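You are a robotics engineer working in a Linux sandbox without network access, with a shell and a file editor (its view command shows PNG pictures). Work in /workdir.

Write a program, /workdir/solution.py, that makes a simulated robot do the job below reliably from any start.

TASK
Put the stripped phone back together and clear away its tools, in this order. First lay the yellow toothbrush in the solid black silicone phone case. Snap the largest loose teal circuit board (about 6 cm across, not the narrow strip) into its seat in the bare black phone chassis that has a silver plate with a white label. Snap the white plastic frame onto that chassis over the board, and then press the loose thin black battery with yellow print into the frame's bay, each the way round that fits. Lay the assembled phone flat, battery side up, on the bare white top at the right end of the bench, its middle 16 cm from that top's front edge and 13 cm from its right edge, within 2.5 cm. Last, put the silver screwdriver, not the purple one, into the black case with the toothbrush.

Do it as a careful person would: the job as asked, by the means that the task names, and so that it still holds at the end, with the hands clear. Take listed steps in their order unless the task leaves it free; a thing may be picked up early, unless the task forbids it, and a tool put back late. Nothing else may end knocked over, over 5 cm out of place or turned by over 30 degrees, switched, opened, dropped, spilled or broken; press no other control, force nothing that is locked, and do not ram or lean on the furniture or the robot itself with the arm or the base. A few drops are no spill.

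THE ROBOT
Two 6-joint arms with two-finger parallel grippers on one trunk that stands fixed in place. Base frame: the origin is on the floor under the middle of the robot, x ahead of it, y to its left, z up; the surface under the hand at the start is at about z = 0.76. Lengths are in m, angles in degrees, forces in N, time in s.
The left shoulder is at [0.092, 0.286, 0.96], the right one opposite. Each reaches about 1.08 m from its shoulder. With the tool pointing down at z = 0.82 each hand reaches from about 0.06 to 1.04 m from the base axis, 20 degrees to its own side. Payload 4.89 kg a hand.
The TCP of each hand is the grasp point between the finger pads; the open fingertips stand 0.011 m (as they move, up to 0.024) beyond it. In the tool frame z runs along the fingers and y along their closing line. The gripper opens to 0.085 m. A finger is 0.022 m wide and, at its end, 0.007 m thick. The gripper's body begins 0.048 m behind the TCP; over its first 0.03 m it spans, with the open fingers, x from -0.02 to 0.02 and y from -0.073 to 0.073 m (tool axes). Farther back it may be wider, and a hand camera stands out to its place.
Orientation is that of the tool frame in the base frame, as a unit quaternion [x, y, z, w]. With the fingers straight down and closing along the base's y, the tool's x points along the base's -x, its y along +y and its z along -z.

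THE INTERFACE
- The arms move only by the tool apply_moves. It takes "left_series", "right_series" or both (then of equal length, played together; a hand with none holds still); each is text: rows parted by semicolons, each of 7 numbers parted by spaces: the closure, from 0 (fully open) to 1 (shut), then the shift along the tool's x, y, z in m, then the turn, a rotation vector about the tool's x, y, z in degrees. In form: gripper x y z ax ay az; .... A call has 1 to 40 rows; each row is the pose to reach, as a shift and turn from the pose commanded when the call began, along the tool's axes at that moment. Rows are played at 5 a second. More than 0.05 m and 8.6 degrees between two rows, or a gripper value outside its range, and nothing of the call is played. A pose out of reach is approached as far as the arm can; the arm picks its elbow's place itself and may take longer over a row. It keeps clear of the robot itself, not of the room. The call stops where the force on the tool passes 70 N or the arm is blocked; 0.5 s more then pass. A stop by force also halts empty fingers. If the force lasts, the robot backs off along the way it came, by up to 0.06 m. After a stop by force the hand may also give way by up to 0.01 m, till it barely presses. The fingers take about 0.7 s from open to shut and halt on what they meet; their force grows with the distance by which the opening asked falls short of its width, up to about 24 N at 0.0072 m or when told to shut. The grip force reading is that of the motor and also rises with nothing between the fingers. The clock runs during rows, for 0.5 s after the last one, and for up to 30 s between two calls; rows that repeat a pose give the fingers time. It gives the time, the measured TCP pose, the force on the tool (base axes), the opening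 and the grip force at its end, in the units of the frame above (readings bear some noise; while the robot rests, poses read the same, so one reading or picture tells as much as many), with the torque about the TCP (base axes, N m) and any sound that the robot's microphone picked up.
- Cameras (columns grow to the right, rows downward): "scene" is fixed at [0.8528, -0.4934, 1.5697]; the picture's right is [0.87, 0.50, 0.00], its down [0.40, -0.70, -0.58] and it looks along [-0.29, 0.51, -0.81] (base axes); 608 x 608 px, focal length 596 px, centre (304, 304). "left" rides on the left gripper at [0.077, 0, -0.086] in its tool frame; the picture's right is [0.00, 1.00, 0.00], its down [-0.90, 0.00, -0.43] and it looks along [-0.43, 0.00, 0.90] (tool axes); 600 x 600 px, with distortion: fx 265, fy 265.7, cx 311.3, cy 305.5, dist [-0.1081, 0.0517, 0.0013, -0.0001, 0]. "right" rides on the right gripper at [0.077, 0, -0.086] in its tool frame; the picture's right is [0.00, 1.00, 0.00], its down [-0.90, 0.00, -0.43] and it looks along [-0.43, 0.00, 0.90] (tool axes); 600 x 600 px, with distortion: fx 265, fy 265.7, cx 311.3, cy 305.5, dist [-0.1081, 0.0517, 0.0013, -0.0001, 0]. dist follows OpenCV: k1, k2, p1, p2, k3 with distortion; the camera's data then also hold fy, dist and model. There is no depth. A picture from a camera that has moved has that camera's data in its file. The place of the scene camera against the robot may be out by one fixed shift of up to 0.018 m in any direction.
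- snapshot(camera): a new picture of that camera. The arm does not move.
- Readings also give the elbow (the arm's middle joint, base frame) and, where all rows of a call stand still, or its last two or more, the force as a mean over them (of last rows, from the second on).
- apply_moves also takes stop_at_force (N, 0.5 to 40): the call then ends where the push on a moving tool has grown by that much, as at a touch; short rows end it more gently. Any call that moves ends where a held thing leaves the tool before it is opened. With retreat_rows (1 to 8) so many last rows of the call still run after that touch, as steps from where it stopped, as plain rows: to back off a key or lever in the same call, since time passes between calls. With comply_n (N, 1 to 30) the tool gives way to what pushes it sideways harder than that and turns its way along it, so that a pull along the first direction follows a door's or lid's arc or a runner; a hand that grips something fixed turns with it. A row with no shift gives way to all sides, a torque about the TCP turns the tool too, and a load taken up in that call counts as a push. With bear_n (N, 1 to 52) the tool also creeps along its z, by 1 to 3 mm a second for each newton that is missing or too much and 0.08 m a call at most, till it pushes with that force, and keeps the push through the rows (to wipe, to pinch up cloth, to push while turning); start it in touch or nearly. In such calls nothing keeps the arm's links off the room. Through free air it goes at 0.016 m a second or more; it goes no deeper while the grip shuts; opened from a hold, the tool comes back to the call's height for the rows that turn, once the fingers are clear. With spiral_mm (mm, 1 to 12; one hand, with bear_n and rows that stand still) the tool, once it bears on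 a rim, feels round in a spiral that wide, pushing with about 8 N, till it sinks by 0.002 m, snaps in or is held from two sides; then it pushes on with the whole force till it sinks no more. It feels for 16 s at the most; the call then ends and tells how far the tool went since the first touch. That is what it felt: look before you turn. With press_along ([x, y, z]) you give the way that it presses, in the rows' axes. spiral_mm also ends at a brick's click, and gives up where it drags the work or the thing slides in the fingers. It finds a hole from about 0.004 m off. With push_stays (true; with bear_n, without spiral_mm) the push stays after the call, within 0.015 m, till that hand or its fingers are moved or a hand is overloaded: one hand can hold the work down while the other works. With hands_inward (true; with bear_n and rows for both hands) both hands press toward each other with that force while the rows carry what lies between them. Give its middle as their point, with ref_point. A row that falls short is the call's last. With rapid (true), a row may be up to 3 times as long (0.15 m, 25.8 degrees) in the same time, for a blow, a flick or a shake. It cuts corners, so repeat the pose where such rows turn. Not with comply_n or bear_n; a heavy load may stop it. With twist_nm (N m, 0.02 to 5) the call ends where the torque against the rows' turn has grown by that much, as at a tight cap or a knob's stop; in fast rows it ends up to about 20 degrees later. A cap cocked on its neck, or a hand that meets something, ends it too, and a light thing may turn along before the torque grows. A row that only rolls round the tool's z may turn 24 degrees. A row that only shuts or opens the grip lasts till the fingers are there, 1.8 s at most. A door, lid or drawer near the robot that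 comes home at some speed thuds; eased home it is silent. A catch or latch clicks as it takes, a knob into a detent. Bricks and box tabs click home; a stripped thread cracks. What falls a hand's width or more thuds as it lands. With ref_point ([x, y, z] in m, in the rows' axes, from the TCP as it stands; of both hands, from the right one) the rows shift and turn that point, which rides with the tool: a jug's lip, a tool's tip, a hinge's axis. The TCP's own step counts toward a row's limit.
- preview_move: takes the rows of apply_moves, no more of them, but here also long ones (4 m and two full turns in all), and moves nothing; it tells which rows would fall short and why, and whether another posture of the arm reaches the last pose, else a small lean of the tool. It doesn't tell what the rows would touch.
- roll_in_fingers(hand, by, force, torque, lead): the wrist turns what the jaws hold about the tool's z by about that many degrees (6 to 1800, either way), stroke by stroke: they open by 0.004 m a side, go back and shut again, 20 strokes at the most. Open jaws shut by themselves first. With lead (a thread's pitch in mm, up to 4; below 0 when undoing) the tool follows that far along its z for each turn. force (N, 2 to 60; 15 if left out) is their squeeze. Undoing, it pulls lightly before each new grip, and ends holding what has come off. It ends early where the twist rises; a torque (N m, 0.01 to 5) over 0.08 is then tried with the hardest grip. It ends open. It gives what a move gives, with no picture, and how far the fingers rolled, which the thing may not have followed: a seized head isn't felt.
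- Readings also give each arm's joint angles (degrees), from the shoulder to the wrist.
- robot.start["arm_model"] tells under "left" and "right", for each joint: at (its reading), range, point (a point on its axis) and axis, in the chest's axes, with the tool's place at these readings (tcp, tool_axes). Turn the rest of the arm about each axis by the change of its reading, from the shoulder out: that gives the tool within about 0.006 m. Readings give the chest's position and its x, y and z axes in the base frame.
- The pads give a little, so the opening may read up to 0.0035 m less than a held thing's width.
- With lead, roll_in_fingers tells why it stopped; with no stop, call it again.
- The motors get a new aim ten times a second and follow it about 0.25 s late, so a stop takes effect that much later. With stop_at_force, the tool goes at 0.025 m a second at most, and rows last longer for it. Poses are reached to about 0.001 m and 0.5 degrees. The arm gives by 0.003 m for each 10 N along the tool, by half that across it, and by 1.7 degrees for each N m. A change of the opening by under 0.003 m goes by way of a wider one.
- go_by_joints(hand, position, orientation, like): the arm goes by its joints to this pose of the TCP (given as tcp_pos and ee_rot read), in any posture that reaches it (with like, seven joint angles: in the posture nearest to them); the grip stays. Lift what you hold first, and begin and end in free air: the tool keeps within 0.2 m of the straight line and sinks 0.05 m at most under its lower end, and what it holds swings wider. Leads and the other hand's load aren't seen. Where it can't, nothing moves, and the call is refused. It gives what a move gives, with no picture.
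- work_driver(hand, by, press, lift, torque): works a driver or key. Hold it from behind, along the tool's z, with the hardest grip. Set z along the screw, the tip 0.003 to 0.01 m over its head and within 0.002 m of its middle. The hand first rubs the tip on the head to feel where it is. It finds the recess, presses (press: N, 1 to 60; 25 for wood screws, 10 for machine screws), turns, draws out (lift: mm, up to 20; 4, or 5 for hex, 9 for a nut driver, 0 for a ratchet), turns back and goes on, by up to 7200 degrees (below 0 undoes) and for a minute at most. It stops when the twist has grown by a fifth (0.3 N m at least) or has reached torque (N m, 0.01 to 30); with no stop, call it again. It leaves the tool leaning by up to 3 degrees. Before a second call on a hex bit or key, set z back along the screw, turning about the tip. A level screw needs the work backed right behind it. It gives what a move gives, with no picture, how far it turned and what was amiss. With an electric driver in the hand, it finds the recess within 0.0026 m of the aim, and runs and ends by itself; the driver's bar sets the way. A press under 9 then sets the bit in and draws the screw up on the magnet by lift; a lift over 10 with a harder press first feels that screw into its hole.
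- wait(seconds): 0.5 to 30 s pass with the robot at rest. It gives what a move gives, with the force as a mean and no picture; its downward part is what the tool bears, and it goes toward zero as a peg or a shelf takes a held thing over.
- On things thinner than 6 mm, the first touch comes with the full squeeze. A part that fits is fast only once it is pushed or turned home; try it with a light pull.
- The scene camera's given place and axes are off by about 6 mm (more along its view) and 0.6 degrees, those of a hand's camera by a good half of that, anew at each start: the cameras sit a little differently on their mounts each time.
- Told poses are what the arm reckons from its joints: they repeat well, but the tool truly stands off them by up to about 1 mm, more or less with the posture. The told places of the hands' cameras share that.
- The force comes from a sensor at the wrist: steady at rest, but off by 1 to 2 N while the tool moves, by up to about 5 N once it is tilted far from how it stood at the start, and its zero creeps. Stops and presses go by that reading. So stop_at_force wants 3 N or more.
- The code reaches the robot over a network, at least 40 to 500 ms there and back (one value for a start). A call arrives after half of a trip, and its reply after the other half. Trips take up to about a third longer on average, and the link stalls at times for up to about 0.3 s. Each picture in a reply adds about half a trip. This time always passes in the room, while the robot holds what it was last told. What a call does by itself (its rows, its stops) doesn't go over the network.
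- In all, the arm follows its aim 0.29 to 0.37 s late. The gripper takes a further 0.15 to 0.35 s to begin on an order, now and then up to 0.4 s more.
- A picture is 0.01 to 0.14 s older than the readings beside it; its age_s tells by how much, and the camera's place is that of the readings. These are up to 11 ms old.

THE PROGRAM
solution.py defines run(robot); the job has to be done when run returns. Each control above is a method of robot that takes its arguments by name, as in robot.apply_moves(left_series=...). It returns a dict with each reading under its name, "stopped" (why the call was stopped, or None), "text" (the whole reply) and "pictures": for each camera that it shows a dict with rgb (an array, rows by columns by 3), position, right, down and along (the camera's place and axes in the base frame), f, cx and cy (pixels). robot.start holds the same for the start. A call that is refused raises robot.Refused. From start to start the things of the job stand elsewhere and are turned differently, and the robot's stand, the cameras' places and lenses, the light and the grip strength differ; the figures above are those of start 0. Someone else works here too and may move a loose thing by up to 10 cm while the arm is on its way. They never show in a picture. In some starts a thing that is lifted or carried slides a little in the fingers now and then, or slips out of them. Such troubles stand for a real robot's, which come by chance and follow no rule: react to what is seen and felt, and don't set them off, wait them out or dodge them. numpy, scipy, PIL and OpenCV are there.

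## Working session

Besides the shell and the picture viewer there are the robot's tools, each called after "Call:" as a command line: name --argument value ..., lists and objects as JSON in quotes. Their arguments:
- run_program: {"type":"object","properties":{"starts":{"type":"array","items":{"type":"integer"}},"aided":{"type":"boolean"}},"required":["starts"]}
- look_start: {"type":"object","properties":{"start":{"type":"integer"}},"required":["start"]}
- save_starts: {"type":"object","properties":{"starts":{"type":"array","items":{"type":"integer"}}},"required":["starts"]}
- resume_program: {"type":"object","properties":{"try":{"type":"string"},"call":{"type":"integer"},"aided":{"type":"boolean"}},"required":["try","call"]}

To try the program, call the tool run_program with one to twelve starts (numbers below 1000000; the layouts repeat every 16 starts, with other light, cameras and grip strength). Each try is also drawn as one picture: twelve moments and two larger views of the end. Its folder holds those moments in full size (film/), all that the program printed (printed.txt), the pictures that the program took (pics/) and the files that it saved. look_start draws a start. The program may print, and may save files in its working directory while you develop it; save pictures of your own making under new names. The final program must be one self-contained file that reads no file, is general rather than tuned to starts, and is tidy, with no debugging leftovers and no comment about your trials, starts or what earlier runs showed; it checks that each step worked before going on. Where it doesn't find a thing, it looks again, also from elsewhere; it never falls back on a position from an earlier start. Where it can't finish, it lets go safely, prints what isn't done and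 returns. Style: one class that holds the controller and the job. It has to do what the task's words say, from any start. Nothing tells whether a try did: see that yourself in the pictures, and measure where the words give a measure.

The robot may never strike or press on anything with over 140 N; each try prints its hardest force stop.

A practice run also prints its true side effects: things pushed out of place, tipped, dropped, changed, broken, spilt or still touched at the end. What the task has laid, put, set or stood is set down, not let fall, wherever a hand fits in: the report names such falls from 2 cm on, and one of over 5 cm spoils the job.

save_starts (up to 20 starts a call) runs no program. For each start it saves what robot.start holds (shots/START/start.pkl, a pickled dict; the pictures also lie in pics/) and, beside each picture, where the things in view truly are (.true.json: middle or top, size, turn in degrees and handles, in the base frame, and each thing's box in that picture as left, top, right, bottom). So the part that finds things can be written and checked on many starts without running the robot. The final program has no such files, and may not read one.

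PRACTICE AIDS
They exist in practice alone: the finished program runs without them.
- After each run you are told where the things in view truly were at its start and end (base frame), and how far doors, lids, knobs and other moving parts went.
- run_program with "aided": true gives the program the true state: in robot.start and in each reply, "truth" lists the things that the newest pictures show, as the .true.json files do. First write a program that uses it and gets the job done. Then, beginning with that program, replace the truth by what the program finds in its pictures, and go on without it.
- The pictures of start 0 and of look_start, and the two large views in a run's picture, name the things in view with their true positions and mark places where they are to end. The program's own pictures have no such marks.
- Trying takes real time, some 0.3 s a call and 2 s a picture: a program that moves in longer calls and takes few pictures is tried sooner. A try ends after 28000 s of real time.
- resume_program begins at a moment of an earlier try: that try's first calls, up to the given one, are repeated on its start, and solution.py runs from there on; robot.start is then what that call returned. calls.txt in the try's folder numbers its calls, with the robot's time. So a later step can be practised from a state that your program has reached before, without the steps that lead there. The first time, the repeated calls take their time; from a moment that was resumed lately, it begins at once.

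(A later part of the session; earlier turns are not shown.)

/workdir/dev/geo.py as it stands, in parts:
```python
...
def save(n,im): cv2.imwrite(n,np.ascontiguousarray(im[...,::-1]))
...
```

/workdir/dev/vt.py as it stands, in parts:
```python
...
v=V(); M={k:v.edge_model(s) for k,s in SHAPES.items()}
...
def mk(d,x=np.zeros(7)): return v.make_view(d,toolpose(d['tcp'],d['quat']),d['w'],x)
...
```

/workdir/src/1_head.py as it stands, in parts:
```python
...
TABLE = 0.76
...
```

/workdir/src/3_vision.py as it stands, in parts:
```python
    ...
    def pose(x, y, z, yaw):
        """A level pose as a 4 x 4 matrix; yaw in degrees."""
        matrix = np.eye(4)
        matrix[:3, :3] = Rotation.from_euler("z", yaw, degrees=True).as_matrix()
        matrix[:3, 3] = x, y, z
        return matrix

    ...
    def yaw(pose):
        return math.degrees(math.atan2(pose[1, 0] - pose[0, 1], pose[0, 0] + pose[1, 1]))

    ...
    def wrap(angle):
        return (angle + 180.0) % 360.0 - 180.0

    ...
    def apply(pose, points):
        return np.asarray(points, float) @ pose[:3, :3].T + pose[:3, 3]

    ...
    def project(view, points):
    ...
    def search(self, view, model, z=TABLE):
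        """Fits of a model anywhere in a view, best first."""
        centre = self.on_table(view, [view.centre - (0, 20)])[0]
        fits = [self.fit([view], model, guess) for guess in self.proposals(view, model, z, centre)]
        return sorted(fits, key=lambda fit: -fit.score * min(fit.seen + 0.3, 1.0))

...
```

Call:
run_program --starts '[1,3,5,9,10,12,13,15]' --aided true

```text
start 1: the program ran to its end; ended at 90 s after 51 calls; force stops 0; side effects: none; picture: runs/008_start1/film.png
truly, at the start (base frame, m): toothbrush middle [0.466, 0.069, 0.768], turned 30.0 degrees; black silicone case top [0.757, -0.086, 0.764], turned 140.0 degrees; phone chassis middle [0.75, 0.165, 0.763], turned -91.0 degrees; white side top top [0.66, -0.235, 0.76], turned -90.0 degrees; silver screwdriver middle [0.697, -0.044, 0.765], turned -63.0 degrees; spray button middle [0.809, -0.247, 0.963], slid to -0.0 (shut 0.0, open 0.005); large phone battery middle [0.682, 0.421, 0.783], turned -94.0 degrees; white spray head middle [0.809, -0.247, 0.857], turned -90.0 degrees; opened smartphone middle [0.693, 0.418, 0.782], turned -94.0 degrees; white tablet middle [0.69, 0.425, 0.773], turned -95.0 degrees; black tablet middle [0.703, 0.415, 0.764], turned -93.0 degrees; clear spray bottle middle [0.809, -0.247, 0.85], turned -90.0 degrees; small charging plug middle [0.677, -0.084, 0.763], turned 123.0 degrees; white phone frame middle [0.6, 0.24, 0.764], turned -90.0 degrees; phone battery middle [0.79, 0.24, 0.762], turned -90.0 degrees; black silicone case middle [0.757, -0.086, 0.768], turned 140.0 degrees
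truly, at the end (base frame, m): toothbrush middle [0.466, 0.069, 0.768], turned 30.0 degrees; black silicone case top [0.757, -0.086, 0.764], turned 140.0 degrees; phone chassis middle [0.75, 0.165, 0.763], turned -91.0 degrees; white side top top [0.66, -0.235, 0.76], turned -90.0 degrees; silver screwdriver middle [0.697, -0.044, 0.765], turned -63.0 degrees; home key flex middle [0.836, 0.113, 0.761], turned -97.0 degrees; phone battery middle [0.79, 0.24, 0.762], turned -90.0 degrees; yellowed clear case middle [0.885, 0.153, 0.765], turned -8.0 degrees; touch glass middle [0.882, 0.123, 0.762], turned -11.0 degrees; sensor flex strip middle [0.883, 0.208, 0.762], turned to 0.0 degrees (shut 0.0, open 80.0); sensor flex strip middle [0.891, 0.194, 0.762], turned to -0.0 degrees (shut 0.0, open 80.0); sensor flex strip middle [0.875, 0.224, 0.762], turned -66.0 degrees; black flex cable middle [0.894, 0.107, 0.785], turned to -1.8 degrees (shut 0.0, open 80.0); sensor flex strip middle [0.9, 0.182, 0.762], turned to 0.0 degrees (shut 0.0, open 80.0); tiny phone screw middle [0.71, 0.201, 0.761], turned 110.0 degrees; metal shield clip middle [0.793, 0.064, 0.761], turned -75.0 degrees
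truly, parts that move: spray button slides from 0 (shut) to 5 (open) mm: -0 at the start, -0 to -0 on the way, -0 at the end; silver screwdriver swivel cap turns from 0 (shut) to 360 (open) degrees: -0 at the start, -0 to -0 on the way, -0 at the end; phone star key slides from 0 (shut) to 1 (open) mm: -0 at the start, -0 to -0 on the way, -0 at the end; phone seven key slides from 0 (shut) to 1 (open) mm: -0 at the start, -0 to -0 on the way, -0 at the end; phone zero key slides from 0 (shut) to 1 (open) mm: -0 at the start, -0 to -0 on the way, -0 at the end; phone four key slides from 0 (shut) to 1 (open) mm: -0 at the start, -0 to -0 on the way, -0 at the end; black flex cable turns from 0 (shut) to 80 (open) degrees: -1.8 at the start, -1.8 to -1.8 on the way, -1.8 at the end; black flex cable turns from 0 (shut) to 80 (open) degrees: -1.8 at the start, -1.8 to -1.8 on the way, -1.8 at the end

start 3: the program ran to its end; ended at 89 s after 51 calls; force stops 0; side effects: none; picture: runs/008_start3/film.png
truly, at the start (base frame, m): toothbrush middle [0.636, 0.092, 0.768], turned -144.0 degrees; black silicone case top [0.857, -0.086, 0.764], turned 140.0 degrees; phone chassis middle [0.848, 0.137, 0.763], turned -91.0 degrees; white side top top [0.76, -0.235, 0.76], turned -90.0 degrees; silver screwdriver middle [0.797, -0.044, 0.765], turned -63.0 degrees; white phone frame middle [0.7, 0.24, 0.764], turned -90.0 degrees; large phone battery middle [0.782, 0.421, 0.783], turned -94.0 degrees; opened smartphone middle [0.793, 0.418, 0.782], turned -94.0 degrees; white tablet middle [0.79, 0.425, 0.773], turned -95.0 degrees; black tablet middle [0.803, 0.415, 0.764], turned -93.0 degrees; main circuit board middle [0.741, 0.081,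 0.761], turned -91.0 degrees; phone battery middle [0.89, 0.24, 0.762], turned -90.0 degrees; small charging plug middle [0.777, -0.084, 0.763], turned 123.0 degrees; spray button middle [0.909, -0.247, 0.963], slid to -0.0 (shut 0.0, open 0.005); white spray head middle [0.909, -0.247, 0.857], turned -90.0 degrees; charging port board middle [0.809, 0.033, 0.761], turned -112.0 degrees
truly, at the end (base frame, m): toothbrush middle [0.636, 0.092, 0.768], turned -144.0 degrees; black silicone case top [0.857, -0.086, 0.764], turned 140.0 degrees; phone chassis middle [0.848, 0.137, 0.763], turned -91.0 degrees; white side top top [0.76, -0.235, 0.76], turned -90.0 degrees; silver screwdriver middle [0.797, -0.044, 0.765], turned -63.0 degrees; home key flex middle [0.936, 0.113, 0.761], turned -97.0 degrees; home key flex middle [0.934, 0.099, 0.76], turned to 0.0 degrees (shut 0.0, open 80.0); metal shield clip middle [0.893, 0.064, 0.761], turned -75.0 degrees; touch glass middle [0.982, 0.123, 0.762], turned -11.0 degrees; yellowed clear case middle [0.985, 0.153, 0.765], turned -8.0 degrees; camera lens cover middle [0.932, 0.059, 0.762], turned -54.0 degrees; black flex cable middle [0.994, 0.107, 0.785], turned to -1.8 degrees (shut 0.0, open 80.0); phone battery middle [0.89, 0.24, 0.762], turned -90.0 degrees; sensor flex strip middle [0.991, 0.194, 0.762], turned to -0.0 degrees (shut 0.0, open 80.0); sensor flex strip middle [0.983, 0.208, 0.762], turned to 0.0 degrees (shut 0.0, open 80.0); sensor flex strip middle [1.0, 0.182, 0.762], turned to 0.0 degrees (shut 0.0, open 80.0)
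truly, parts that move: spray button slides from 0 (shut) to 5 (open) mm: -0 at the start, -0 to -0 on the way, -0 at the end; silver screwdriver swivel cap turns from 0 (shut) to 360 (open) degrees: -0 at the start, -0 to -0 on the way, -0 at the end; black flex cable turns from 0 (shut) to 80 (open) degrees: -1.8 at the start, -1.8 to -1.8 on the way, -1.8 at the end; phone star key slides from 0 (shut) to 1 (open) mm: -0 at the start, -0 to -0 on the way, -0 at the end; phone seven key slides from 0 (shut) to 1 (open) mm: -0 at the start, -0 to -0 on the way, -0 at the end; phone four key slides from 0 (shut) to 1 (open) mm: -0 at the start, -0 to -0 on the way, -0 at the end; side power key slides from 0 (shut) to 0 (open) mm: -0 at the start, -0 to -0 on the way, -0 at the end; home key flex turns from 0 (shut) to 80 (open) degrees: 0 at the start, 0 to 0 on the way, 0 at the end

start 5: the program ran to its end; ended at 92 s after 51 calls; force stops 0; side effects: none; picture: runs/008_start5/film.png
truly, at the start (base frame, m): toothbrush middle [0.579, -0.024, 0.768], turned 19.0 degrees; black silicone case top [0.807, -0.086, 0.764], turned 140.0 degrees; phone chassis middle [0.793, 0.119, 0.763], turned -91.0 degrees; white side top top [0.71, -0.235, 0.76], turned -90.0 degrees; silver screwdriver middle [0.747, -0.044, 0.765], turned -63.0 degrees; large phone battery middle [0.732, 0.421, 0.783], turned -94.0 degrees; opened smartphone middle [0.743, 0.418, 0.782], turned -94.0 degrees; white tablet middle [0.74, 0.425, 0.773], turned -95.0 degrees; black tablet middle [0.753, 0.415, 0.764], turned -93.0 degrees; white phone frame middle [0.65, 0.24, 0.764], turned -90.0 degrees; phone battery middle [0.84, 0.24, 0.762], turned -90.0 degrees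; spray button middle [0.859, -0.247, 0.963], slid to -0.0 (shut 0.0, open 0.005); small charging plug middle [0.727, -0.084, 0.763], turned 123.0 degrees; white spray head middle [0.859, -0.247, 0.857], turned -90.0 degrees; steel screw tray middle [0.625, 0.67, 0.766], turned -86.0 degrees; purple wire middle [0.874, 0.606, 0.762]
truly, at the end (base frame, m): toothbrush middle [0.579, -0.024, 0.768], turned 19.0 degrees; black silicone case top [0.807, -0.086, 0.764], turned 140.0 degrees; phone chassis middle [0.793, 0.119, 0.763], turned -91.0 degrees; white side top top [0.71, -0.235, 0.76], turned -90.0 degrees; silver screwdriver middle [0.747, -0.044, 0.765], turned -63.0 degrees; home key flex middle [0.886, 0.113, 0.761], turned -97.0 degrees; home key flex middle [0.884, 0.099, 0.76], turned to 0.0 degrees (shut 0.0, open 80.0); metal shield clip middle [0.843, 0.064, 0.761], turned -75.0 degrees; camera lens cover middle [0.882, 0.059, 0.762], turned -54.0 degrees; touch glass middle [0.932, 0.123, 0.762], turned -11.0 degrees; black flex cable middle [0.944, 0.107, 0.785], turned to -1.8 degrees (shut 0.0, open 80.0); yellowed clear case middle [0.935, 0.153, 0.765], turned -8.0 degrees; black flex cable middle [0.962, 0.097, 0.785], turned to -0.4 degrees (shut 0.0, open 80.0); sensor flex strip middle [0.941, 0.194, 0.762], turned to -0.0 degrees (shut 0.0, open 80.0); tiny phone screw middle [0.76, 0.201, 0.761], turned 110.0 degrees; sensor flex strip middle [0.95, 0.182, 0.762], turned to 0.0 degrees (shut 0.0, open 80.0)
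truly, parts that move: spray button slides from 0 (shut) to 5 (open) mm: -0 at the start, -0 to -0 on the way, -0 at the end; phone star key slides from 0 (shut) to 1 (open) mm: -0 at the start, -0 to -0 on the way, -0 at the end; silver screwdriver swivel cap turns from 0 (shut) to 360 (open) degrees: -0 at the start, -0 to -0 on the way, -0 at the end; black flex cable turns from 0 (shut) to 80 (open) degrees: -1.8 at the start, -1.8 to -1.8 on the way, -1.8 at the end; black flex cable turns from 0 (shut) to 80 (open) degrees: -0.4 at the start, -0.4 to -0.4 on the way, -0.4 at the end; home key flex turns from 0 (shut) to 80 (open) degrees: 0 at the start, 0 to 0 on the way, 0 at the end; side power key slides from 0 (shut) to 0 (open) mm: -0 at the start, -0 to -0 on the way, -0 at the end; phone seven key slides from 0 (shut) to 1 (open) mm: -0 at the start, -0 to -0 on the way, -0 at the end

start 9: the program ran to its end; ended at 94 s after 51 calls; force stops 0; side effects: none; picture: runs/008_start9/film.png
truly, at the start (base frame, m): toothbrush middle [0.584, -0.005, 0.768], turned 9.0 degrees; black silicone case top [0.857, -0.086, 0.764], turned 140.0 degrees; phone chassis middle [0.624, 0.134, 0.763], turned -91.0 degrees; white side top top [0.76, -0.235, 0.76], turned -90.0 degrees; silver screwdriver middle [0.797, -0.044, 0.765], turned -63.0 degrees; large phone battery middle [0.782, 0.421, 0.783], turned -94.0 degrees; opened smartphone middle [0.793, 0.418, 0.782], turned -94.0 degrees; white tablet middle [0.79, 0.425, 0.773], turned -95.0 degrees; white phone frame middle [0.7, 0.24, 0.764], turned -90.0 degrees; black tablet middle [0.803, 0.415, 0.764], turned -93.0 degrees; phone battery middle [0.89, 0.24, 0.762], turned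 -90.0 degrees; spray button middle [0.909, -0.247, 0.963], slid to -0.0 (shut 0.0, open 0.005); white spray head middle [0.909, -0.247, 0.857], turned -90.0 degrees; main circuit board middle [0.741, 0.081, 0.761], turned -91.0 degrees; sensor flex strip middle [0.975, 0.223, 0.762], turned -66.0 degrees; small charging plug middle [0.777, -0.084, 0.763], turned 123.0 degrees
truly, at the end (base frame, m): toothbrush middle [0.584, -0.005, 0.768], turned 9.0 degrees; black silicone case top [0.857, -0.086, 0.764], turned 140.0 degrees; phone chassis middle [0.624, 0.134, 0.763], turned -91.0 degrees; white side top top [0.76, -0.235, 0.76], turned -90.0 degrees; silver screwdriver middle [0.797, -0.044, 0.765], turned -63.0 degrees; main circuit board middle [0.741, 0.081, 0.761], turned -91.0 degrees; white phone frame middle [0.7, 0.24, 0.764], turned -90.0 degrees; charging port board middle [0.809, 0.033, 0.761], turned -112.0 degrees; small antenna board middle [0.855, 0.005, 0.761], turned -20.0 degrees; silver screwdriver swivel cap middle [0.847, -0.013, 0.766], turned to -0.0 degrees (shut 0.0, open 360.0); metal shield clip middle [0.893, 0.064, 0.761], turned -75.0 degrees; phone battery middle [0.89, 0.24, 0.762], turned -90.0 degrees; small charging plug middle [0.777, -0.084, 0.763], turned 123.0 degrees; home key flex middle [0.934, 0.099, 0.76], turned to 0.0 degrees (shut 0.0, open 80.0); home key flex middle [0.936, 0.113, 0.761], turned -97.0 degrees; camera lens cover middle [0.932, 0.059, 0.762], turned -54.0 degrees
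truly, parts that move: spray button slides from 0 (shut) to 5 (open) mm: -0 at the start, -0 to -0 on the way, -0 at the end; silver screwdriver swivel cap turns from 0 (shut) to 360 (open) degrees: -0 at the start, -0 to -0 on the way, -0 at the end; phone star key slides from 0 (shut) to 1 (open) mm: -0 at the start, -0 to -0 on the way, -0 at the end; home key flex turns from 0 (shut) to 80 (open) degrees: 0 at the start, 0 to 0 on the way, 0 at the end; phone seven key slides from 0 (shut) to 1 (open) mm: -0 at the start, -0 to -0 on the way, -0 at the end; phone four key slides from 0 (shut) to 1 (open) mm: -0 at the start, -0 to -0 on the way, -0 at the end; home key flex turns from 0 (shut) to 80 (open) degrees: 0 at the start, 0 to 0 on the way, 0 at the end; side power key slides from 0 (shut) to 0 (open) mm: -0 at the start, -0 to -0 on the way, -0 at the end

start 10: the program ran to its end; ended at 84 s after 51 calls; force stops 0; side effects: none; picture: runs/008_start10/film.png
truly, at the start (base frame, m): toothbrush middle [0.578, 0.121, 0.768], turned -109.0 degrees; black silicone case top [0.857, -0.136, 0.764], turned 140.0 degrees; phone chassis middle [0.778, 0.104, 0.763], turned -91.0 degrees; white side top top [0.76, -0.285, 0.76], turned -90.0 degrees; silver screwdriver middle [0.797, -0.094, 0.765], turned -63.0 degrees; spray button middle [0.909, -0.297, 0.963], slid to -0.0 (shut 0.0, open 0.005); white spray head middle [0.909, -0.297, 0.857], turned -90.0 degrees; clear spray bottle middle [0.909, -0.297, 0.85], turned -90.0 degrees; small charging plug middle [0.777, -0.134, 0.763], turned 123.0 degrees; white phone frame middle [0.7, 0.19, 0.764], turned -90.0 degrees; black silicone case middle [0.856, -0.136, 0.768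], turned 140.0 degrees; large phone battery middle [0.782, 0.371, 0.783], turned -94.0 degrees; opened smartphone middle [0.793, 0.368, 0.782], turned -94.0 degrees; white tablet middle [0.79, 0.375, 0.773], turned -95.0 degrees; silver screwdriver swivel cap middle [0.847, -0.063, 0.766], turned to -0.0 degrees (shut 0.0, open 360.0); black tablet middle [0.803, 0.365, 0.764], turned -93.0 degrees
truly, at the end (base frame, m): toothbrush middle [0.578, 0.121, 0.768], turned -109.0 degrees; black silicone case top [0.857, -0.136, 0.764], turned 140.0 degrees; phone chassis middle [0.778, 0.104, 0.763], turned -91.0 degrees; white side top top [0.76, -0.285, 0.76], turned -90.0 degrees; silver screwdriver middle [0.797, -0.094, 0.765], turned -63.0 degrees; phone battery middle [0.89, 0.19, 0.762], turned -90.0 degrees; metal shield clip middle [0.893, 0.014, 0.761], turned -75.0 degrees; main circuit board middle [0.741, 0.031, 0.761], turned -91.0 degrees; home key flex middle [0.936, 0.063, 0.761], turned -97.0 degrees; side power key middle [0.73, 0.155, 0.763], slid to -0.0 (shut 0.0, open 0.0); home key flex middle [0.934, 0.049, 0.76], turned to 0.0 degrees (shut 0.0, open 80.0); charging port board middle [0.809, -0.017, 0.761], turned -112.0 degrees; camera lens cover middle [0.932, 0.009, 0.762], turned -54.0 degrees; white phone frame middle [0.7, 0.19, 0.764], turned -90.0 degrees; small antenna board middle [0.854, -0.045, 0.761], turned -20.0 degrees; yellowed clear case middle [0.985, 0.103, 0.765], turned -8.0 degrees
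truly, parts that move: spray button slides from 0 (shut) to 5 (open) mm: -0 at the start, -0 to -0 on the way, -0 at the end; silver screwdriver swivel cap turns from 0 (shut) to 360 (open) degrees: -0 at the start, -0 to -0 on the way, -0 at the end; phone star key slides from 0 (shut) to 1 (open) mm: -0 at the start, -0 to -0 on the way, -0 at the end; phone seven key slides from 0 (shut) to 1 (open) mm: -0 at the start, -0 to -0 on the way, -0 at the end; phone zero key slides from 0 (shut) to 1 (open) mm: -0 at the start, -0 to -0 on the way, -0 at the end; purple screwdriver swivel cap turns from 0 (shut) to 360 (open) degrees: 0.1 at the start, 0.1 to 0.1 on the way, 0.1 at the end; home key flex turns from 0 (shut) to 80 (open) degrees: 0 at the start, 0 to 0 on the way, 0 at the end; home key flex turns from 0 (shut) to 80 (open) degrees: 0 at the start, 0 to 0 on the way, 0 at the end

start 12: the program ran to its end; ended at 83 s after 51 calls; force stops 0; side effects: none; picture: runs/008_start12/film.png
truly, at the start (base frame, m): toothbrush middle [0.671, -0.046, 0.768], turned -102.0 degrees; black silicone case top [0.857, -0.086, 0.764], turned 140.0 degrees; phone chassis middle [0.767, 0.151, 0.763], turned -91.0 degrees; white side top top [0.76, -0.235, 0.76], turned -90.0 degrees; silver screwdriver middle [0.797, -0.044, 0.765], turned -63.0 degrees; spray button middle [0.909, -0.247, 0.963], slid to -0.0 (shut 0.0, open 0.005); white spray head middle [0.909, -0.247, 0.857], turned -90.0 degrees; clear spray bottle middle [0.909, -0.247, 0.85], turned -90.0 degrees; white phone frame middle [0.7, 0.24, 0.764], turned -90.0 degrees; main circuit board middle [0.741, 0.081, 0.761], turned -91.0 degrees; small charging plug middle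 [0.777, -0.084, 0.763], turned 123.0 degrees; phone star key middle [0.946, -0.176, 0.772], slid to -0.0 (shut 0.0, open 0.001); large phone battery middle [0.782, 0.421, 0.783], turned -94.0 degrees; phone zero key middle [0.957, -0.186, 0.772], slid to -0.0 (shut 0.0, open 0.001); phone seven key middle [0.952, -0.169, 0.772], slid to -0.0 (shut 0.0, open 0.001); phone hash key middle [0.968, -0.195, 0.772], slid to -0.0 (shut 0.0, open 0.001)
truly, at the end (base frame, m): toothbrush middle [0.671, -0.046, 0.768], turned -102.0 degrees; black silicone case top [0.857, -0.086, 0.764], turned 140.0 degrees; phone chassis middle [0.767, 0.151, 0.763], turned -91.0 degrees; white side top top [0.76, -0.235, 0.76], turned -90.0 degrees; silver screwdriver middle [0.797, -0.044, 0.765], turned -63.0 degrees; main circuit board middle [0.741, 0.081, 0.761], turned -91.0 degrees; side power key middle [0.73, 0.205, 0.763], slid to -0.0 (shut 0.0, open 0.0); phone battery middle [0.89, 0.24, 0.762], turned -90.0 degrees; metal shield clip middle [0.893, 0.064, 0.761], turned -75.0 degrees; charging port board middle [0.809, 0.033, 0.761], turned -112.0 degrees; home key flex middle [0.936, 0.113, 0.761], turned -97.0 degrees; home key flex middle [0.934, 0.099, 0.76], turned to 0.0 degrees (shut 0.0, open 80.0); camera lens cover middle [0.932, 0.059, 0.762], turned -54.0 degrees; white phone frame middle [0.7, 0.24, 0.764], turned -90.0 degrees; small antenna board middle [0.855, 0.005, 0.761], turned -20.0 degrees; touch glass middle [0.982, 0.123, 0.762], turned -11.0 degrees
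truly, parts that move: spray button slides from 0 (shut) to 5 (open) mm: -0 at the start, -0 to -0 on the way, -0 at the end; phone star key slides from 0 (shut) to 1 (open) mm: -0 at the start, -0 to -0 on the way, -0 at the end; phone zero key slides from 0 (shut) to 1 (open) mm: -0 at the start, -0 to -0 on the way, -0 at the end; phone seven key slides from 0 (shut) to 1 (open) mm: -0 at the start, -0 to -0 on the way, -0 at the end; phone hash key slides from 0 (shut) to 1 (open) mm: -0 at the start, -0 to -0 on the way, -0 at the end; phone eight key slides from 0 (shut) to 1 (open) mm: -0 at the start, -0 to -0 on the way, -0 at the end; phone nine key slides from 0 (shut) to 1 (open) mm: -0 at the start, -0 to -0 on the way, -0 at the end; silver screwdriver swivel cap turns from 0 (shut) to 360 (open) degrees: -0 at the start, -0 to -0 on the way, -0 at the end

start 13: the program ran to its end; ended at 89 s after 51 calls; force stops 0; side effects: none; picture: runs/008_start13/film.png
truly, at the start (base frame, m): toothbrush middle [0.579, 0.107, 0.768], turned 89.0 degrees; black silicone case top [0.757, -0.036, 0.764], turned 140.0 degrees; phone chassis middle [0.756, 0.205, 0.763], turned -91.0 degrees; white side top top [0.66, -0.185, 0.76], turned -90.0 degrees; silver screwdriver middle [0.697, 0.006, 0.765], turned -63.0 degrees; spray button middle [0.809, -0.197, 0.963], slid to -0.0 (shut 0.0, open 0.005); white spray head middle [0.809, -0.197, 0.857], turned -90.0 degrees; clear spray bottle middle [0.809, -0.197, 0.85], turned -90.0 degrees; large phone battery middle [0.682, 0.471, 0.783], turned -94.0 degrees; opened smartphone middle [0.693, 0.468, 0.782], turned -94.0 degrees; white tablet middle [0.69, 0.475, 0.773], turned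 -95.0 degrees; black tablet middle [0.703, 0.465, 0.764], turned -93.0 degrees; white phone frame middle [0.6, 0.29, 0.764], turned -90.0 degrees; phone star key middle [0.846, -0.126, 0.772], slid to -0.0 (shut 0.0, open 0.001); phone zero key middle [0.857, -0.136, 0.772], slid to -0.0 (shut 0.0, open 0.001); phone battery middle [0.79, 0.29, 0.762], turned -90.0 degrees
truly, at the end (base frame, m): toothbrush middle [0.579, 0.107, 0.768], turned 89.0 degrees; black silicone case top [0.757, -0.036, 0.764], turned 140.0 degrees; phone chassis middle [0.756, 0.205, 0.763], turned -91.0 degrees; white side top top [0.66, -0.185, 0.76], turned -90.0 degrees; silver screwdriver middle [0.697, 0.006, 0.765], turned -63.0 degrees; home key flex middle [0.836, 0.163, 0.761], turned -97.0 degrees; home key flex middle [0.834, 0.149, 0.76], turned to 0.0 degrees (shut 0.0, open 80.0); yellowed clear case middle [0.885, 0.203, 0.765], turned -8.0 degrees; touch glass middle [0.882, 0.173, 0.762], turned -11.0 degrees; black flex cable middle [0.894, 0.157, 0.785], turned to -1.8 degrees (shut 0.0, open 80.0); phone battery middle [0.79, 0.29, 0.762], turned -90.0 degrees; sensor flex strip middle [0.891, 0.244, 0.762], turned to -0.0 degrees (shut 0.0, open 80.0); sensor flex strip middle [0.883, 0.258, 0.762], turned to 0.0 degrees (shut 0.0, open 80.0); metal shield clip middle [0.793, 0.114, 0.761], turned -75.0 degrees; sensor flex strip middle [0.9, 0.232, 0.762], turned to 0.0 degrees (shut 0.0, open 80.0); sensor flex strip middle [0.875, 0.274, 0.762], turned -66.0 degrees
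truly, parts that move: spray button slides from 0 (shut) to 5 (open) mm: -0 at the start, -0 to -0 on the way, -0 at the end; phone star key slides from 0 (shut) to 1 (open) mm: -0 at the start, -0 to -0 on the way, -0 at the end; phone zero key slides from 0 (shut) to 1 (open) mm: -0 at the start, -0 to -0 on the way, -0 at the end; phone hash key slides from 0 (shut) to 1 (open) mm: -0 at the start, -0 to -0 on the way, -0 at the end; phone seven key slides from 0 (shut) to 1 (open) mm: -0 at the start, -0 to -0 on the way, -0 at the end; silver screwdriver swivel cap turns from 0 (shut) to 360 (open) degrees: -0 at the start, -0 to -0 on the way, -0 at the end; home key flex turns from 0 (shut) to 80 (open) degrees: 0 at the start, 0 to 0 on the way, 0 at the end; phone call key slides from 0 (shut) to 1 (open) mm: -0 at the start, -0 to -0 on the way, -0 at the end

start 15: the program ran to its end; ended at 81 s after 51 calls; force stops 0; side effects: none; picture: runs/008_start15/film.png
truly, at the start (base frame, m): toothbrush middle [0.54, 0.108, 0.768], turned 14.0 degrees; black silicone case top [0.807, -0.136, 0.764], turned 140.0 degrees; phone chassis middle [0.813, 0.06, 0.763], turned -91.0 degrees; white side top top [0.71, -0.285, 0.76], turned -90.0 degrees; silver screwdriver middle [0.747, -0.094, 0.765], turned -63.0 degrees; spray button middle [0.859, -0.297, 0.963], slid to -0.0 (shut 0.0, open 0.005); white spray head middle [0.859, -0.297, 0.857], turned -90.0 degrees; clear spray bottle middle [0.859, -0.297, 0.85], turned -90.0 degrees; phone star key middle [0.896, -0.226, 0.772], slid to -0.0 (shut 0.0, open 0.001); small charging plug middle [0.727, -0.134, 0.763], turned 123.0 degrees; phone zero key middle [0.907, -0.236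, 0.772], slid to -0.0 (shut 0.0, open 0.001); phone seven key middle [0.902, -0.219, 0.772], slid to -0.0 (shut 0.0, open 0.001); phone hash key middle [0.918, -0.245, 0.772], slid to -0.0 (shut 0.0, open 0.001); phone eight key middle [0.913, -0.229, 0.772], slid to -0.0 (shut 0.0, open 0.001); black silicone case middle [0.806, -0.136, 0.768], turned 140.0 degrees; phone four key middle [0.908, -0.212, 0.772], slid to -0.0 (shut 0.0, open 0.001)
truly, at the end (base frame, m): toothbrush middle [0.54, 0.108, 0.768], turned 14.0 degrees; black silicone case top [0.807, -0.136, 0.764], turned 140.0 degrees; phone chassis middle [0.813, 0.06, 0.763], turned -91.0 degrees; white side top top [0.71, -0.285, 0.76], turned -90.0 degrees; silver screwdriver middle [0.747, -0.094, 0.765], turned -63.0 degrees; home key flex middle [0.886, 0.063, 0.761], turned -97.0 degrees; home key flex middle [0.884, 0.049, 0.76], turned to 0.0 degrees (shut 0.0, open 80.0); camera lens cover middle [0.882, 0.009, 0.762], turned -54.0 degrees; metal shield clip middle [0.843, 0.014, 0.761], turned -75.0 degrees; black flex cable middle [0.944, 0.057, 0.785], turned to -1.8 degrees (shut 0.0, open 80.0); touch glass middle [0.932, 0.073, 0.762], turned -11.0 degrees; yellowed clear case middle [0.935, 0.103, 0.765], turned -8.0 degrees; black flex cable middle [0.962, 0.047, 0.785], turned to -0.4 degrees (shut 0.0, open 80.0); white charging cable middle [0.931, -0.021, 0.766]; black flex cable middle [0.978, 0.037, 0.785], turned to 0.2 degrees (shut 0.0, open 80.0); small loudspeaker middle [0.949, -0.009, 0.762], turned -95.0 degrees
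truly, parts that move: spray button slides from 0 (shut) to 5 (open) mm: -0 at the start, -0 to -0 on the way, -0 at the end; phone star key slides from 0 (shut) to 1 (open) mm: -0 at the start, -0 to -0 on the way, -0 at the end; phone zero key slides from 0 (shut) to 1 (open) mm: -0 at the start, -0 to -0 on the way, -0 at the end; phone seven key slides from 0 (shut) to 1 (open) mm: -0 at the start, -0 to -0 on the way, -0 at the end; phone hash key slides from 0 (shut) to 1 (open) mm: -0 at the start, -0 to -0 on the way, -0 at the end; phone eight key slides from 0 (shut) to 1 (open) mm: -0 at the start, -0 to -0 on the way, -0 at the end; phone four key slides from 0 (shut) to 1 (open) mm: -0 at the start, -0 to -0 on the way, -0 at the end; silver screwdriver swivel cap turns from 0 (shut) to 360 (open) degrees: -0 at the start, -0 to -0 on the way, -0 at the end
```

```bash
cd /workdir && ls runs && grep -h -e calib -e spot -e 'no truth' -e stopped runs/0{08,09,1?}_*/dev.txt | cut -c1-200
```

```text
002_start0
003_start0
004_start0
005_start0
006_start0
007_start0
008_start1
008_start10
008_start12
008_start13
008_start15
008_start3
008_start5
008_start9
spot [ 0.628 -0.016]
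calib right [-3.22  0.94  4.46] [-0.26  0.22  0.4 ] 0.004133997993602268 6.935411918974813e-05 1330
calib left [ 2.05  0.59 -9.71] [-0.22 -0.34 -0.1 ] 0.004400373272748074 0.00010301074488336392 1488
spot [ 0.68  -0.068]
calib right [ 2.9  -4.09 -1.71] [-0.04  0.24 -0.04] 0.007969085351611834 8.456397947193169e-05 1622
calib left [ 1.22  2.04 -3.43] [ 0.24 -0.03 -0.66] 0.0012974866248681468 7.53376631483782e-05 1627
spot [ 0.728 -0.012]
calib right [-3.    0.86 -5.28] [-0.09 -0.07  0.22] 0.0023203317513196247 6.723581972467585e-05 1337
calib left [1.71 1.18 5.65] [ 0.15 -0.12  0.15] 0.0020313312949750734 0.000112960733860042 1311
spot [0.628 0.036]
calib right [1.73 2.34 0.05] [ 0.03 -0.09 -0.5 ] 0.002917796674917917 9.264657485597017e-05 1402
calib left [ 1.75 -0.56 -1.58] [-0.31 -0.25 -0.04] 0.004329699220207674 8.802151783923393e-05 1428
spot [ 0.672 -0.068]
calib right [ 2.24  1.88 -2.07] [-0.09  0.09  0.01] 0.004047235834997981 9.65919681770594e-05 1526
calib left [-3.11 -2.04  0.94] [-0.05  0.09  0.54] 0.006574616696933435 8.040533772500115e-05 1469
spot [ 0.728 -0.016]
calib right [ 1.53  0.49 -5.63] [-0.31 -0.14 -0.21] 0.0018822519238331859 7.269791801495229e-05 1531
calib left [ 2.49 -0.26 -0.21] [0.02 0.13 0.03] 0.0011687082678590738 9.81757919244694e-05 1509
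spot [ 0.624 -0.016]
calib right [-1.47  2.19 -1.73] [-0.02 -0.09  0.38] 0.004682783085253532 5.338867161086905e-05 1328
calib left [ 3.81 -4.4   4.49] [-0.17  0.05 -0.4 ] 0.004755868165823716 0.00011060747977797991 1386
spot [ 0.728 -0.02 ]
calib right [ 3.95 -1.77 -4.99] [ 0.12  0.25 -0.23] 0.0018626882125190108 9.532686778009752e-05 1426
calib left [-0.16  1.63 -5.52] [0.11 0.27 0.01] 0.001179520598731497 6.538331993666269e-05 1604grep: runs/009_*/dev.txt: No such file or directory
grep: runs/01?_*/dev.txt: No such file or directory
```

```bash
cd /workdir
cat > dev/ds.py <<'E'
from vt import *
import glob
KEY=dict(chassis='phone chassis',board='main circuit board',frame='white phone frame',battery='phone battery',case='black silicone case',toothbrush='toothbrush',screwdriver='silver screwdriver')
def load(run):
    L=pickle.load(open(run+'/log.pkl','rb')); T={}
    for d in L:
        for t in d.get('truth') or []: T[t['name']+('(top)' if 'top' in t else '')]=t
    X={d['hand']:d['x'] for d in L}
    return L,T,X
def truth(T,name):
    if name=='corner':
        g=T['white side top(top)']['top']; return v.pose(g[0]-.16,g[1]-.13,TABLE,0)
    t=T[KEY[name]]; c=list(t['centre']); y=t['yaw']
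    if name=='toothbrush': y-=90
    if name=='screwdriver': c[0]+=.0046; c[1]+=.003; y=-59
    return v.pose(c[0],c[1],TABLE,y)
RUNS=sorted(glob.glob('/workdir/runs/008_*'))
E
cat > dev/t.py <<'E'
from ds import *
for run in RUNS:
    L,T,X=load(run); print(run[-7:])
    for d in L:
        if d['name'] in M and d['name']!='corner':
            n=d['name']; w=mk(d,X[d['hand']]); t0=time.time(); fs=v.search(w,M[n]); g=truth(T,n); f=fs[0]
            e=(f.pose[:3,3]-g[:3,3])*1000
            oth=[x for x in fs[1:] if np.linalg.norm(x.pose[:2,3]-g[:2,3])>.006 or abs(v.wrap(v.yaw(x.pose)-v.yaw(g)))>15]
            print('  %-12s err %5.1f %5.1f %4.1f yaw %6.1f seen %.2f score %.2f  next %.2f/%.2f  %.1fs'%(n,*e,v.wrap(v.yaw(f.pose)-v.yaw(g)),f.seen,f.score,oth[0].score if oth else 0,oth[0].seen if oth else 0,time.time()-t0))
E
cd dev && python3 t.py | sort -s -k1,1
```

```text
  battery      err   0.1  -0.7  0.2 yaw    0.3 seen 1.00 score 0.63  next 0.40/1.00  0.3s
  battery      err  -0.2  -0.6  0.2 yaw   -0.1 seen 1.00 score 0.65  next 0.39/1.00  0.4s
  battery      err   0.1  -0.4  0.3 yaw   -0.3 seen 1.00 score 0.74  next 0.50/1.00  0.6s
  battery      err  -0.2   0.9  0.1 yaw   -0.3 seen 1.00 score 0.55  next 0.46/1.00  0.3s
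  battery      err  -0.1  -0.6  0.2 yaw   -0.3 seen 1.00 score 0.60  next 0.36/1.00  0.5s
  battery      err  -0.8  -0.4  0.2 yaw   -0.1 seen 1.00 score 0.76  next 0.47/1.00  0.3s
  battery      err   1.1  -0.3  0.2 yaw   -0.0 seen 1.00 score 0.65  next 0.40/1.00  0.3s
  battery      err  -0.0  -0.3  0.2 yaw   -0.4 seen 1.00 score 0.63  next 0.43/1.00  0.3s
  board        err  -0.2  -0.6  0.0 yaw    0.2 seen 1.00 score 0.84  next 0.32/1.00  0.4s
  board        err   0.3  -1.1  0.0 yaw   -0.1 seen 1.00 score 0.81  next 0.17/0.96  0.5s
  board        err   0.2  -0.3 -0.0 yaw   -0.1 seen 1.00 score 0.82  next 0.28/1.00  0.3s
  board        err   0.3   1.1  0.1 yaw   -0.0 seen 1.00 score 0.79  next 0.25/0.99  0.4s
  board        err  -0.1  -0.2  0.0 yaw   -0.5 seen 1.00 score 0.82  next 0.31/1.00  0.7s
  board        err  -0.6  -0.2 -0.0 yaw    0.0 seen 1.00 score 0.84  next 0.29/1.00  0.5s
  board        err   1.0  -0.3 -0.0 yaw    0.1 seen 1.00 score 0.82  next 0.28/1.00  0.4s
  board        err   0.1  -0.7  0.0 yaw    0.1 seen 1.00 score 0.84  next 0.26/0.97  0.5s
  case         err  -1.3   0.6  0.1 yaw    0.3 seen 1.00 score 0.72  next 0.27/1.00  0.4s
  case         err  -2.2  -7.7  0.0 yaw    0.7 seen 1.00 score 0.53  next 0.47/1.00  0.7s
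  case         err  -0.3   0.9  0.2 yaw    0.6 seen 1.00 score 0.71  next 0.37/1.00  0.7s
  case         err   1.7   3.1 -0.1 yaw    0.9 seen 1.00 score 0.54  next 0.38/1.00  0.5s
  case         err   1.5  -0.1  0.2 yaw    0.7 seen 1.00 score 0.71  next 0.46/0.87  0.6s
  case         err   0.6   1.1  0.1 yaw    0.6 seen 1.00 score 0.72  next 0.26/1.00  0.7s
  case         err  -0.3  -0.2  0.2 yaw    0.4 seen 1.00 score 0.72  next 0.39/1.00  0.4s
  case         err  -1.3  -0.3 -0.3 yaw    0.1 seen 1.00 score 0.60  next 0.35/1.00  0.4s
  chassis      err   0.5  -0.7 -0.3 yaw    0.6 seen 1.00 score 0.84  next 0.44/1.00  0.6s
  chassis      err   1.0  -0.4  0.0 yaw    0.4 seen 1.00 score 0.85  next 0.44/1.00  1.0s
  chassis      err   1.0  -0.2 -0.4 yaw    0.2 seen 1.00 score 0.82  next 0.47/1.00  0.9s
  chassis      err   0.7   1.6  0.2 yaw    0.5 seen 1.00 score 0.87  next 0.40/1.00  0.9s
  chassis      err   0.1  -0.1 -0.2 yaw   -0.0 seen 1.00 score 0.85  next 0.42/1.00  0.9s
  chassis      err   0.1  -0.1 -0.4 yaw    0.4 seen 1.00 score 0.85  next 0.45/1.00  0.6s
  chassis      err   1.8   0.2 -0.3 yaw    0.5 seen 1.00 score 0.76  next 0.32/1.00  0.8s
  chassis      err   1.0  -0.1 -0.3 yaw    0.6 seen 1.00 score 0.71  next 0.36/1.00  0.6s
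  frame        err  -0.4  -0.8  0.3 yaw    0.2 seen 1.00 score 0.90  next 0.48/1.00  0.4s
  frame        err   0.1  -0.7  0.8 yaw    0.1 seen 1.00 score 0.95  next 0.47/1.00  0.7s
  frame        err   0.2  -0.3  0.2 yaw   -0.1 seen 1.00 score 0.88  next 0.48/1.00  0.7s
  frame        err  -0.4   0.9  0.9 yaw    0.0 seen 1.00 score 0.92  next 0.47/1.00  0.4s
  frame        err  -0.2  -0.1  0.8 yaw   -0.4 seen 1.00 score 0.89  next 0.46/1.00  0.5s
  frame        err  -0.7  -0.4  0.2 yaw    0.0 seen 1.00 score 0.94  next 0.46/1.00  0.5s
  frame        err   0.6  -0.4  0.3 yaw    0.0 seen 1.00 score 0.93  next 0.48/1.00  0.4s
  frame        err  -0.1  -0.4  0.6 yaw    0.2 seen 1.00 score 0.93  next 0.45/1.00  0.5s
  screwdriver  err  -1.8  -0.9 -0.0 yaw   -0.6 seen 1.00 score 0.54  next 0.36/1.00  0.3s
  screwdriver  err   0.1  -0.1 -0.0 yaw   -0.7 seen 1.00 score 0.51  next 0.36/1.00  0.4s
  screwdriver  err  -0.4  -0.8 -0.0 yaw   -0.7 seen 1.00 score 0.55  next 0.36/1.00  0.3s
  screwdriver  err  -1.2  -1.5 -0.0 yaw   -0.4 seen 1.00 score 0.53  next 0.35/1.00  0.3s
  screwdriver  err  -0.5  -2.2 -0.0 yaw   -0.7 seen 1.00 score 0.55  next 0.31/1.00  0.5s
  screwdriver  err  -0.6  -0.9 -0.0 yaw   -0.5 seen 1.00 score 0.59  next 0.36/1.00  0.3s
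  screwdriver  err  -1.2  -2.1 -0.0 yaw   -0.9 seen 1.00 score 0.59  next 0.36/1.00  0.3s
  screwdriver  err  -1.0  -0.4 -0.0 yaw   -0.2 seen 1.00 score 0.53  next 0.35/1.00  0.4s
  toothbrush   err   3.3   1.2  0.0 yaw   -0.6 seen 1.00 score 0.57  next 0.54/1.00  0.4s
  toothbrush   err  -2.3  -1.0  0.0 yaw   -0.2 seen 1.00 score 0.82  next 0.40/1.00  0.3s
  toothbrush   err  -0.2  -1.2 -0.0 yaw   -0.6 seen 1.00 score 0.77  next 0.21/0.96  0.6s
  toothbrush   err  -0.4   1.6  0.0 yaw    0.5 seen 1.00 score 0.90  next 0.00/0.00  0.6s
  toothbrush   err   3.7   0.7  0.0 yaw   -0.1 seen 1.00 score 0.66  next 0.00/0.00  0.5s
  toothbrush   err   0.4  -0.1 -0.0 yaw    0.5 seen 1.00 score 0.65  next 0.45/1.00  0.3s
  toothbrush   err   1.8  -0.3 -0.0 yaw    1.1 seen 1.00 score 0.74  next 0.59/1.00  0.3s
  toothbrush   err   2.9   1.7  0.0 yaw    0.2 seen 1.00 score 0.72  next 0.57/1.00  0.4s
_start1
_start3
_start5
_start9
start10
start12
start13
start15
```

```bash
cd /workdir/dev && cat > t.py <<'E'
from ds import *
names=sys.argv[1].split(',')
for n in names:
  print(n)
  for run in RUNS:
    L,T,X=load(run); g=truth(T,n); s=''; worst=(0,)
    for d in L:
        if d['name'][:2] in ('sr','sl'):
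            w=mk(d,X[d['hand']]); fs=v.search(w,M[n]); best=None
            for f in fs:
                ok=np.linalg.norm(f.pose[:2,3]-g[:2,3])<.012
                k=f.score*min(f.seen+.3,1)
                if ok and best is None: best=(k,abs(v.wrap(v.yaw(f.pose)-v.yaw(g)))>15)
                if not ok and np.linalg.norm(f.pose[:2,3]-g[:2,3])>.04 and k>worst[0]: worst=(k,d['name'],np.round(f.pose[:2,3]-truth(T,'corner')[:2,3],2))
            s+=' %s'%('  -  ' if best is None else '%.2f%s'%(best[0],'F' if best[1] else ' '))
    print('  ',run[-7:],s,'| false %.2f'%worst[0],*worst[1:])
E
(python3 t.py chassis,board,frame,battery > /tmp/a.txt &  python3 t.py case,toothbrush,screwdriver,corner > /tmp/b.txt; wait); cat /tmp/a.txt /tmp/b.txt
```

```text
chassis
   _start1    -   0.82    -   0.85  0.70  0.91  0.87  0.82  | false 0.35 sl1 [0.2  0.53]
   start10    -   0.84  0.85  0.92    -   0.91  0.88  0.88  | false 0.32 sl3 [0.13 0.52]
   start12    -   0.73    -   0.95  0.68  0.89  0.89  0.94  | false 0.36 sl1 [0.12 0.52]
   start13    -   0.79    -   0.83  0.94  0.88  0.88    -   | false 0.33 sl2 [0.21 0.53]
   start15    -   0.84  0.65  0.92    -   0.90  0.90  0.85  | false 0.35 sl2 [0.21 0.47]
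   _start3    -     -     -   0.93    -   0.94  0.94  0.34  | false 0.30 sr3 [0.2  0.51]
   _start5    -   0.73  0.67  0.92    -   0.93  0.82  0.80  | false 0.33 sr3 [0.19 0.48]
   _start9    -   0.72  0.82  0.72  0.87    -   0.58  0.81  | false 0.27 sl0 [0.09 0.61]
board
   _start1    -   0.66  0.73  0.78  0.73    -   0.81  0.73  | false 0.27 sl0 [0.24 0.6 ]
   start10  0.53  0.57  0.60  0.78    -     -   0.80  0.54  | false 0.27 sl1 [0.24 0.61]
   start12    -   0.57  0.57  0.80    -   0.81  0.83  0.64  | false 0.31 sr3 [0.38 0.31]
   start13    -   0.63  0.71  0.81  0.76    -     -   0.72  | false 0.30 sr0 [ 0.26 -0.06]
   start15  0.63  0.63  0.63  0.79    -     -   0.81  0.68  | false 0.25 sl3 [0.13 0.61]
   _start3    -   0.57  0.61  0.79    -   0.78  0.79  0.63  | false 0.27 sr3 [0.38 0.31]
   _start5    -   0.63  0.63  0.80  0.60  0.79  0.78  0.59  | false 0.25 sr3 [0.37 0.32]
   _start9    -   0.65  0.59  0.83    -   0.79  0.81  0.60  | false 0.27 sr3 [0.38 0.31]
frame
   _start1    -   0.76  0.73    -   0.97    -     -   0.83  | false 0.38 sl0 [0.16 0.78]
   start10    -   0.94  0.82  0.90  0.93  0.84  0.80  0.88  | false 0.41 sr3 [0.18 0.61]
   start12    -   0.82    -     -   0.92  0.96  0.89  0.91  | false 0.47 sl2 [0.39 0.52]
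   start13    -     -     -     -   0.97    -     -   0.83  | false 0.38 sr3 [0.27 0.51]
   start15    -   0.83  0.79  0.58  0.95  0.63  0.61  0.87  | false 0.37 sr2 [0.04 0.45]
   _start3    -   0.78  0.71    -   0.91  0.97  0.83  0.87  | false 0.46 sl2 [0.38 0.52]
   _start5    -   0.82  0.86    -   0.96  0.68  0.53  0.96  | false 0.39 sl3 [0.04 0.42]
   _start9    -   0.79  0.82    -   0.92  0.97  0.77  0.71  | false 0.40 sl3 [0.06 0.61]
battery
   _start1    -   0.58    -     -   0.62  0.81  0.86    -   | false 0.38 sr0 [0.41 0.24]
   start10    -     -     -   0.74    -   0.79  0.85    -   | false 0.56 sr1 [0.08 0.61]
   start12    -     -     -     -     -   0.81  0.74    -   | false 0.55 sl3 [0.08 0.61]
   start13    -   0.59    -     -   0.76  0.71  0.60    -   | false 0.49 sr1 [0.37 0.2 ]
   start15    -     -     -   0.71  0.62  0.71  0.80    -   | false 0.42 sr1 [0.08 0.61]
   _start3    -     -     -   0.69    -   0.81  0.77    -   | false 0.54 sr2 [0.08 0.61]
   _start5    -     -     -   0.54  0.67  0.70  0.79    -   | false 0.50 sr0 [ 0.33 -0.03]
   _start9    -     -     -   0.51    -   0.83  0.77    -   | false 0.55 sr1 [0.08 0.61]
case
   _start1  0.85  0.72  0.48  0.76    -     -   0.57    -   | false 0.68 sl1 [0.19 0.79]
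   start10  0.51    -     -   0.51F   -     -     -     -   | false 0.62 sl1 [0.19 0.79]
   start12    -   0.80    -   0.63    -     -   0.55    -   | false 0.65 sl1 [0.2  0.79]
   start13    -   0.72  0.45  0.70    -     -   0.79    -   | false 0.49 sl1 [0.24 0.53]
   start15  0.50  0.76F   -   0.65    -     -   0.44    -   | false 0.53 sl1 [0.19 0.79]
   _start3    -   0.86    -   0.67    -     -   0.58    -   | false 0.67 sl1 [0.2  0.79]
   _start5    -   0.77    -   0.71    -     -   0.52    -   | false 0.64 sl1 [0.2  0.79]
   _start9    -   0.91    -   0.69    -     -   0.65    -   | false 0.63 sl1 [0.2  0.79]
toothbrush
   _start1    -   0.49  0.44    -     -     -     -   0.69  | false 0.47 sl2 [0.35 0.53]
   start10    -   0.71  0.66    -   0.49    -     -   0.60  | false 0.72 sl2 [0.35 0.55]
   start12  0.72  0.63  0.66  0.91    -     -   0.82  0.41F | false 0.51 sr0 [0.08 0.37]
   start13    -   0.83  0.72    -   0.69    -     -   0.66  | false 0.52 sl3 [0.08 0.38]
   start15    -   0.53  0.63    -   0.57    -     -   0.72  | false 0.69 sl0 [-0.06  0.51]
   _start3    -   0.64  0.72  0.79  0.49    -     -   0.54  | false 0.68 sl0 [0.07 0.48]
   _start5  0.63  0.76  0.69    -     -     -     -   0.57  | false 0.56 sl3 [-0.02  0.33]
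   _start9  0.51  0.65  0.75    -     -     -     -   0.69  | false 0.46 sl0 [0.   0.86]
screwdriver
   _start1  0.65  0.60  0.65  0.38    -     -   0.37    -   | false 0.52 sr1 [0.42 0.35]
   start10    -   0.67    -   0.52    -     -   0.45    -   | false 0.66 sr2 [0.11 0.64]
   start12    -   0.73    -   0.66    -     -   0.50    -   | false 0.71 sl1 [0.44 0.56]
   start13  0.62  0.62  0.65  0.30    -     -   0.40  0.69  | false 0.62 sr1 [0.42 0.35]
   start15    -   0.65    -   0.48    -     -   0.54    -   | false 0.62 sr1 [0.09 0.64]
   _start3    -   0.70    -   0.66    -     -   0.56    -   | false 0.64 sr1 [0.1  0.64]
   _start5  0.60  0.59  0.61  0.53    -     -   0.40    -   | false 0.64 sr1 [0.09 0.63]
   _start9  0.51F 0.71  0.60F 0.66    -     -   0.57    -   | false 0.62 sr1 [0.1  0.64]
corner
   _start1  0.49    -     -     -     -     -     -     -   | false 0.82 sl0 [0.   0.48]
   start10    -     -     -     -     -     -     -     -   | false 0.81 sl3 [0.   0.55]
   start12  0.49    -     -     -     -     -     -     -   | false 0.85 sr1 [0.   0.57]
   start13  0.48    -     -     -     -     -     -     -   | false 0.90 sl1 [0.3  0.72]
   start15    -     -     -     -     -     -     -     -   | false 0.88 sr0 [0.02 0.27]
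   _start3    -     -     -     -     -     -     -     -   | false 0.89 sr1 [0.   0.57]
   _start5  0.52    -     -     -     -     -     -     -   | false 0.93 sr0 [0.02 0.27]
   _start9  0.95    -     -     -     -     -     -     -   | false 0.89 sl1 [0.08 0.75]
```

```bash
cd /workdir/dev && cat > t.py <<'E'
from ds import *
def orth(w,pose,size,res,z):
    W,H=int(size[0]/res),int(size[1]/res)
    u,t=np.meshgrid((np.arange(W)-(W-1)/2)*res,-(np.arange(H)-(H-1)/2)*res)
    P=v.apply(pose,np.stack([u,t,np.full(u.shape,z)],-1)); return cv2.remap(np.asarray(w.told['rgb']),v.project(w,P).astype(np.float32),None,cv2.INTER_CUBIC)
if __name__=='__main__':
  rows=[[],[],[]]
  for run in RUNS:
    L,T,X=load(run)
    for d in L:
        n=d['name']
        if n in ('toothbrush','screwdriver','case'):
            w=mk(d,X[d['hand']]); g=truth(T,n)
            if n=='case': rows[0].append(gam(orth(w,g,(0.105,0.19),0.0005,0.008)))
            if n=='toothbrush': rows[1].append(orth(w,g,(0.04,0.20),0.0004,0.008))
            if n=='screwdriver': rows[2].append(orth(w,g,(0.044,0.15),0.0004,0.005))
  save('a.png',vs([hs(rows[0]),hs(rows[1]+rows[2])]))
E
python3 t.py; sed -n '/^def orth/,/^if __name__/p' t.py | head -n -1 >> ds.py
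```

```text
(no output)
```

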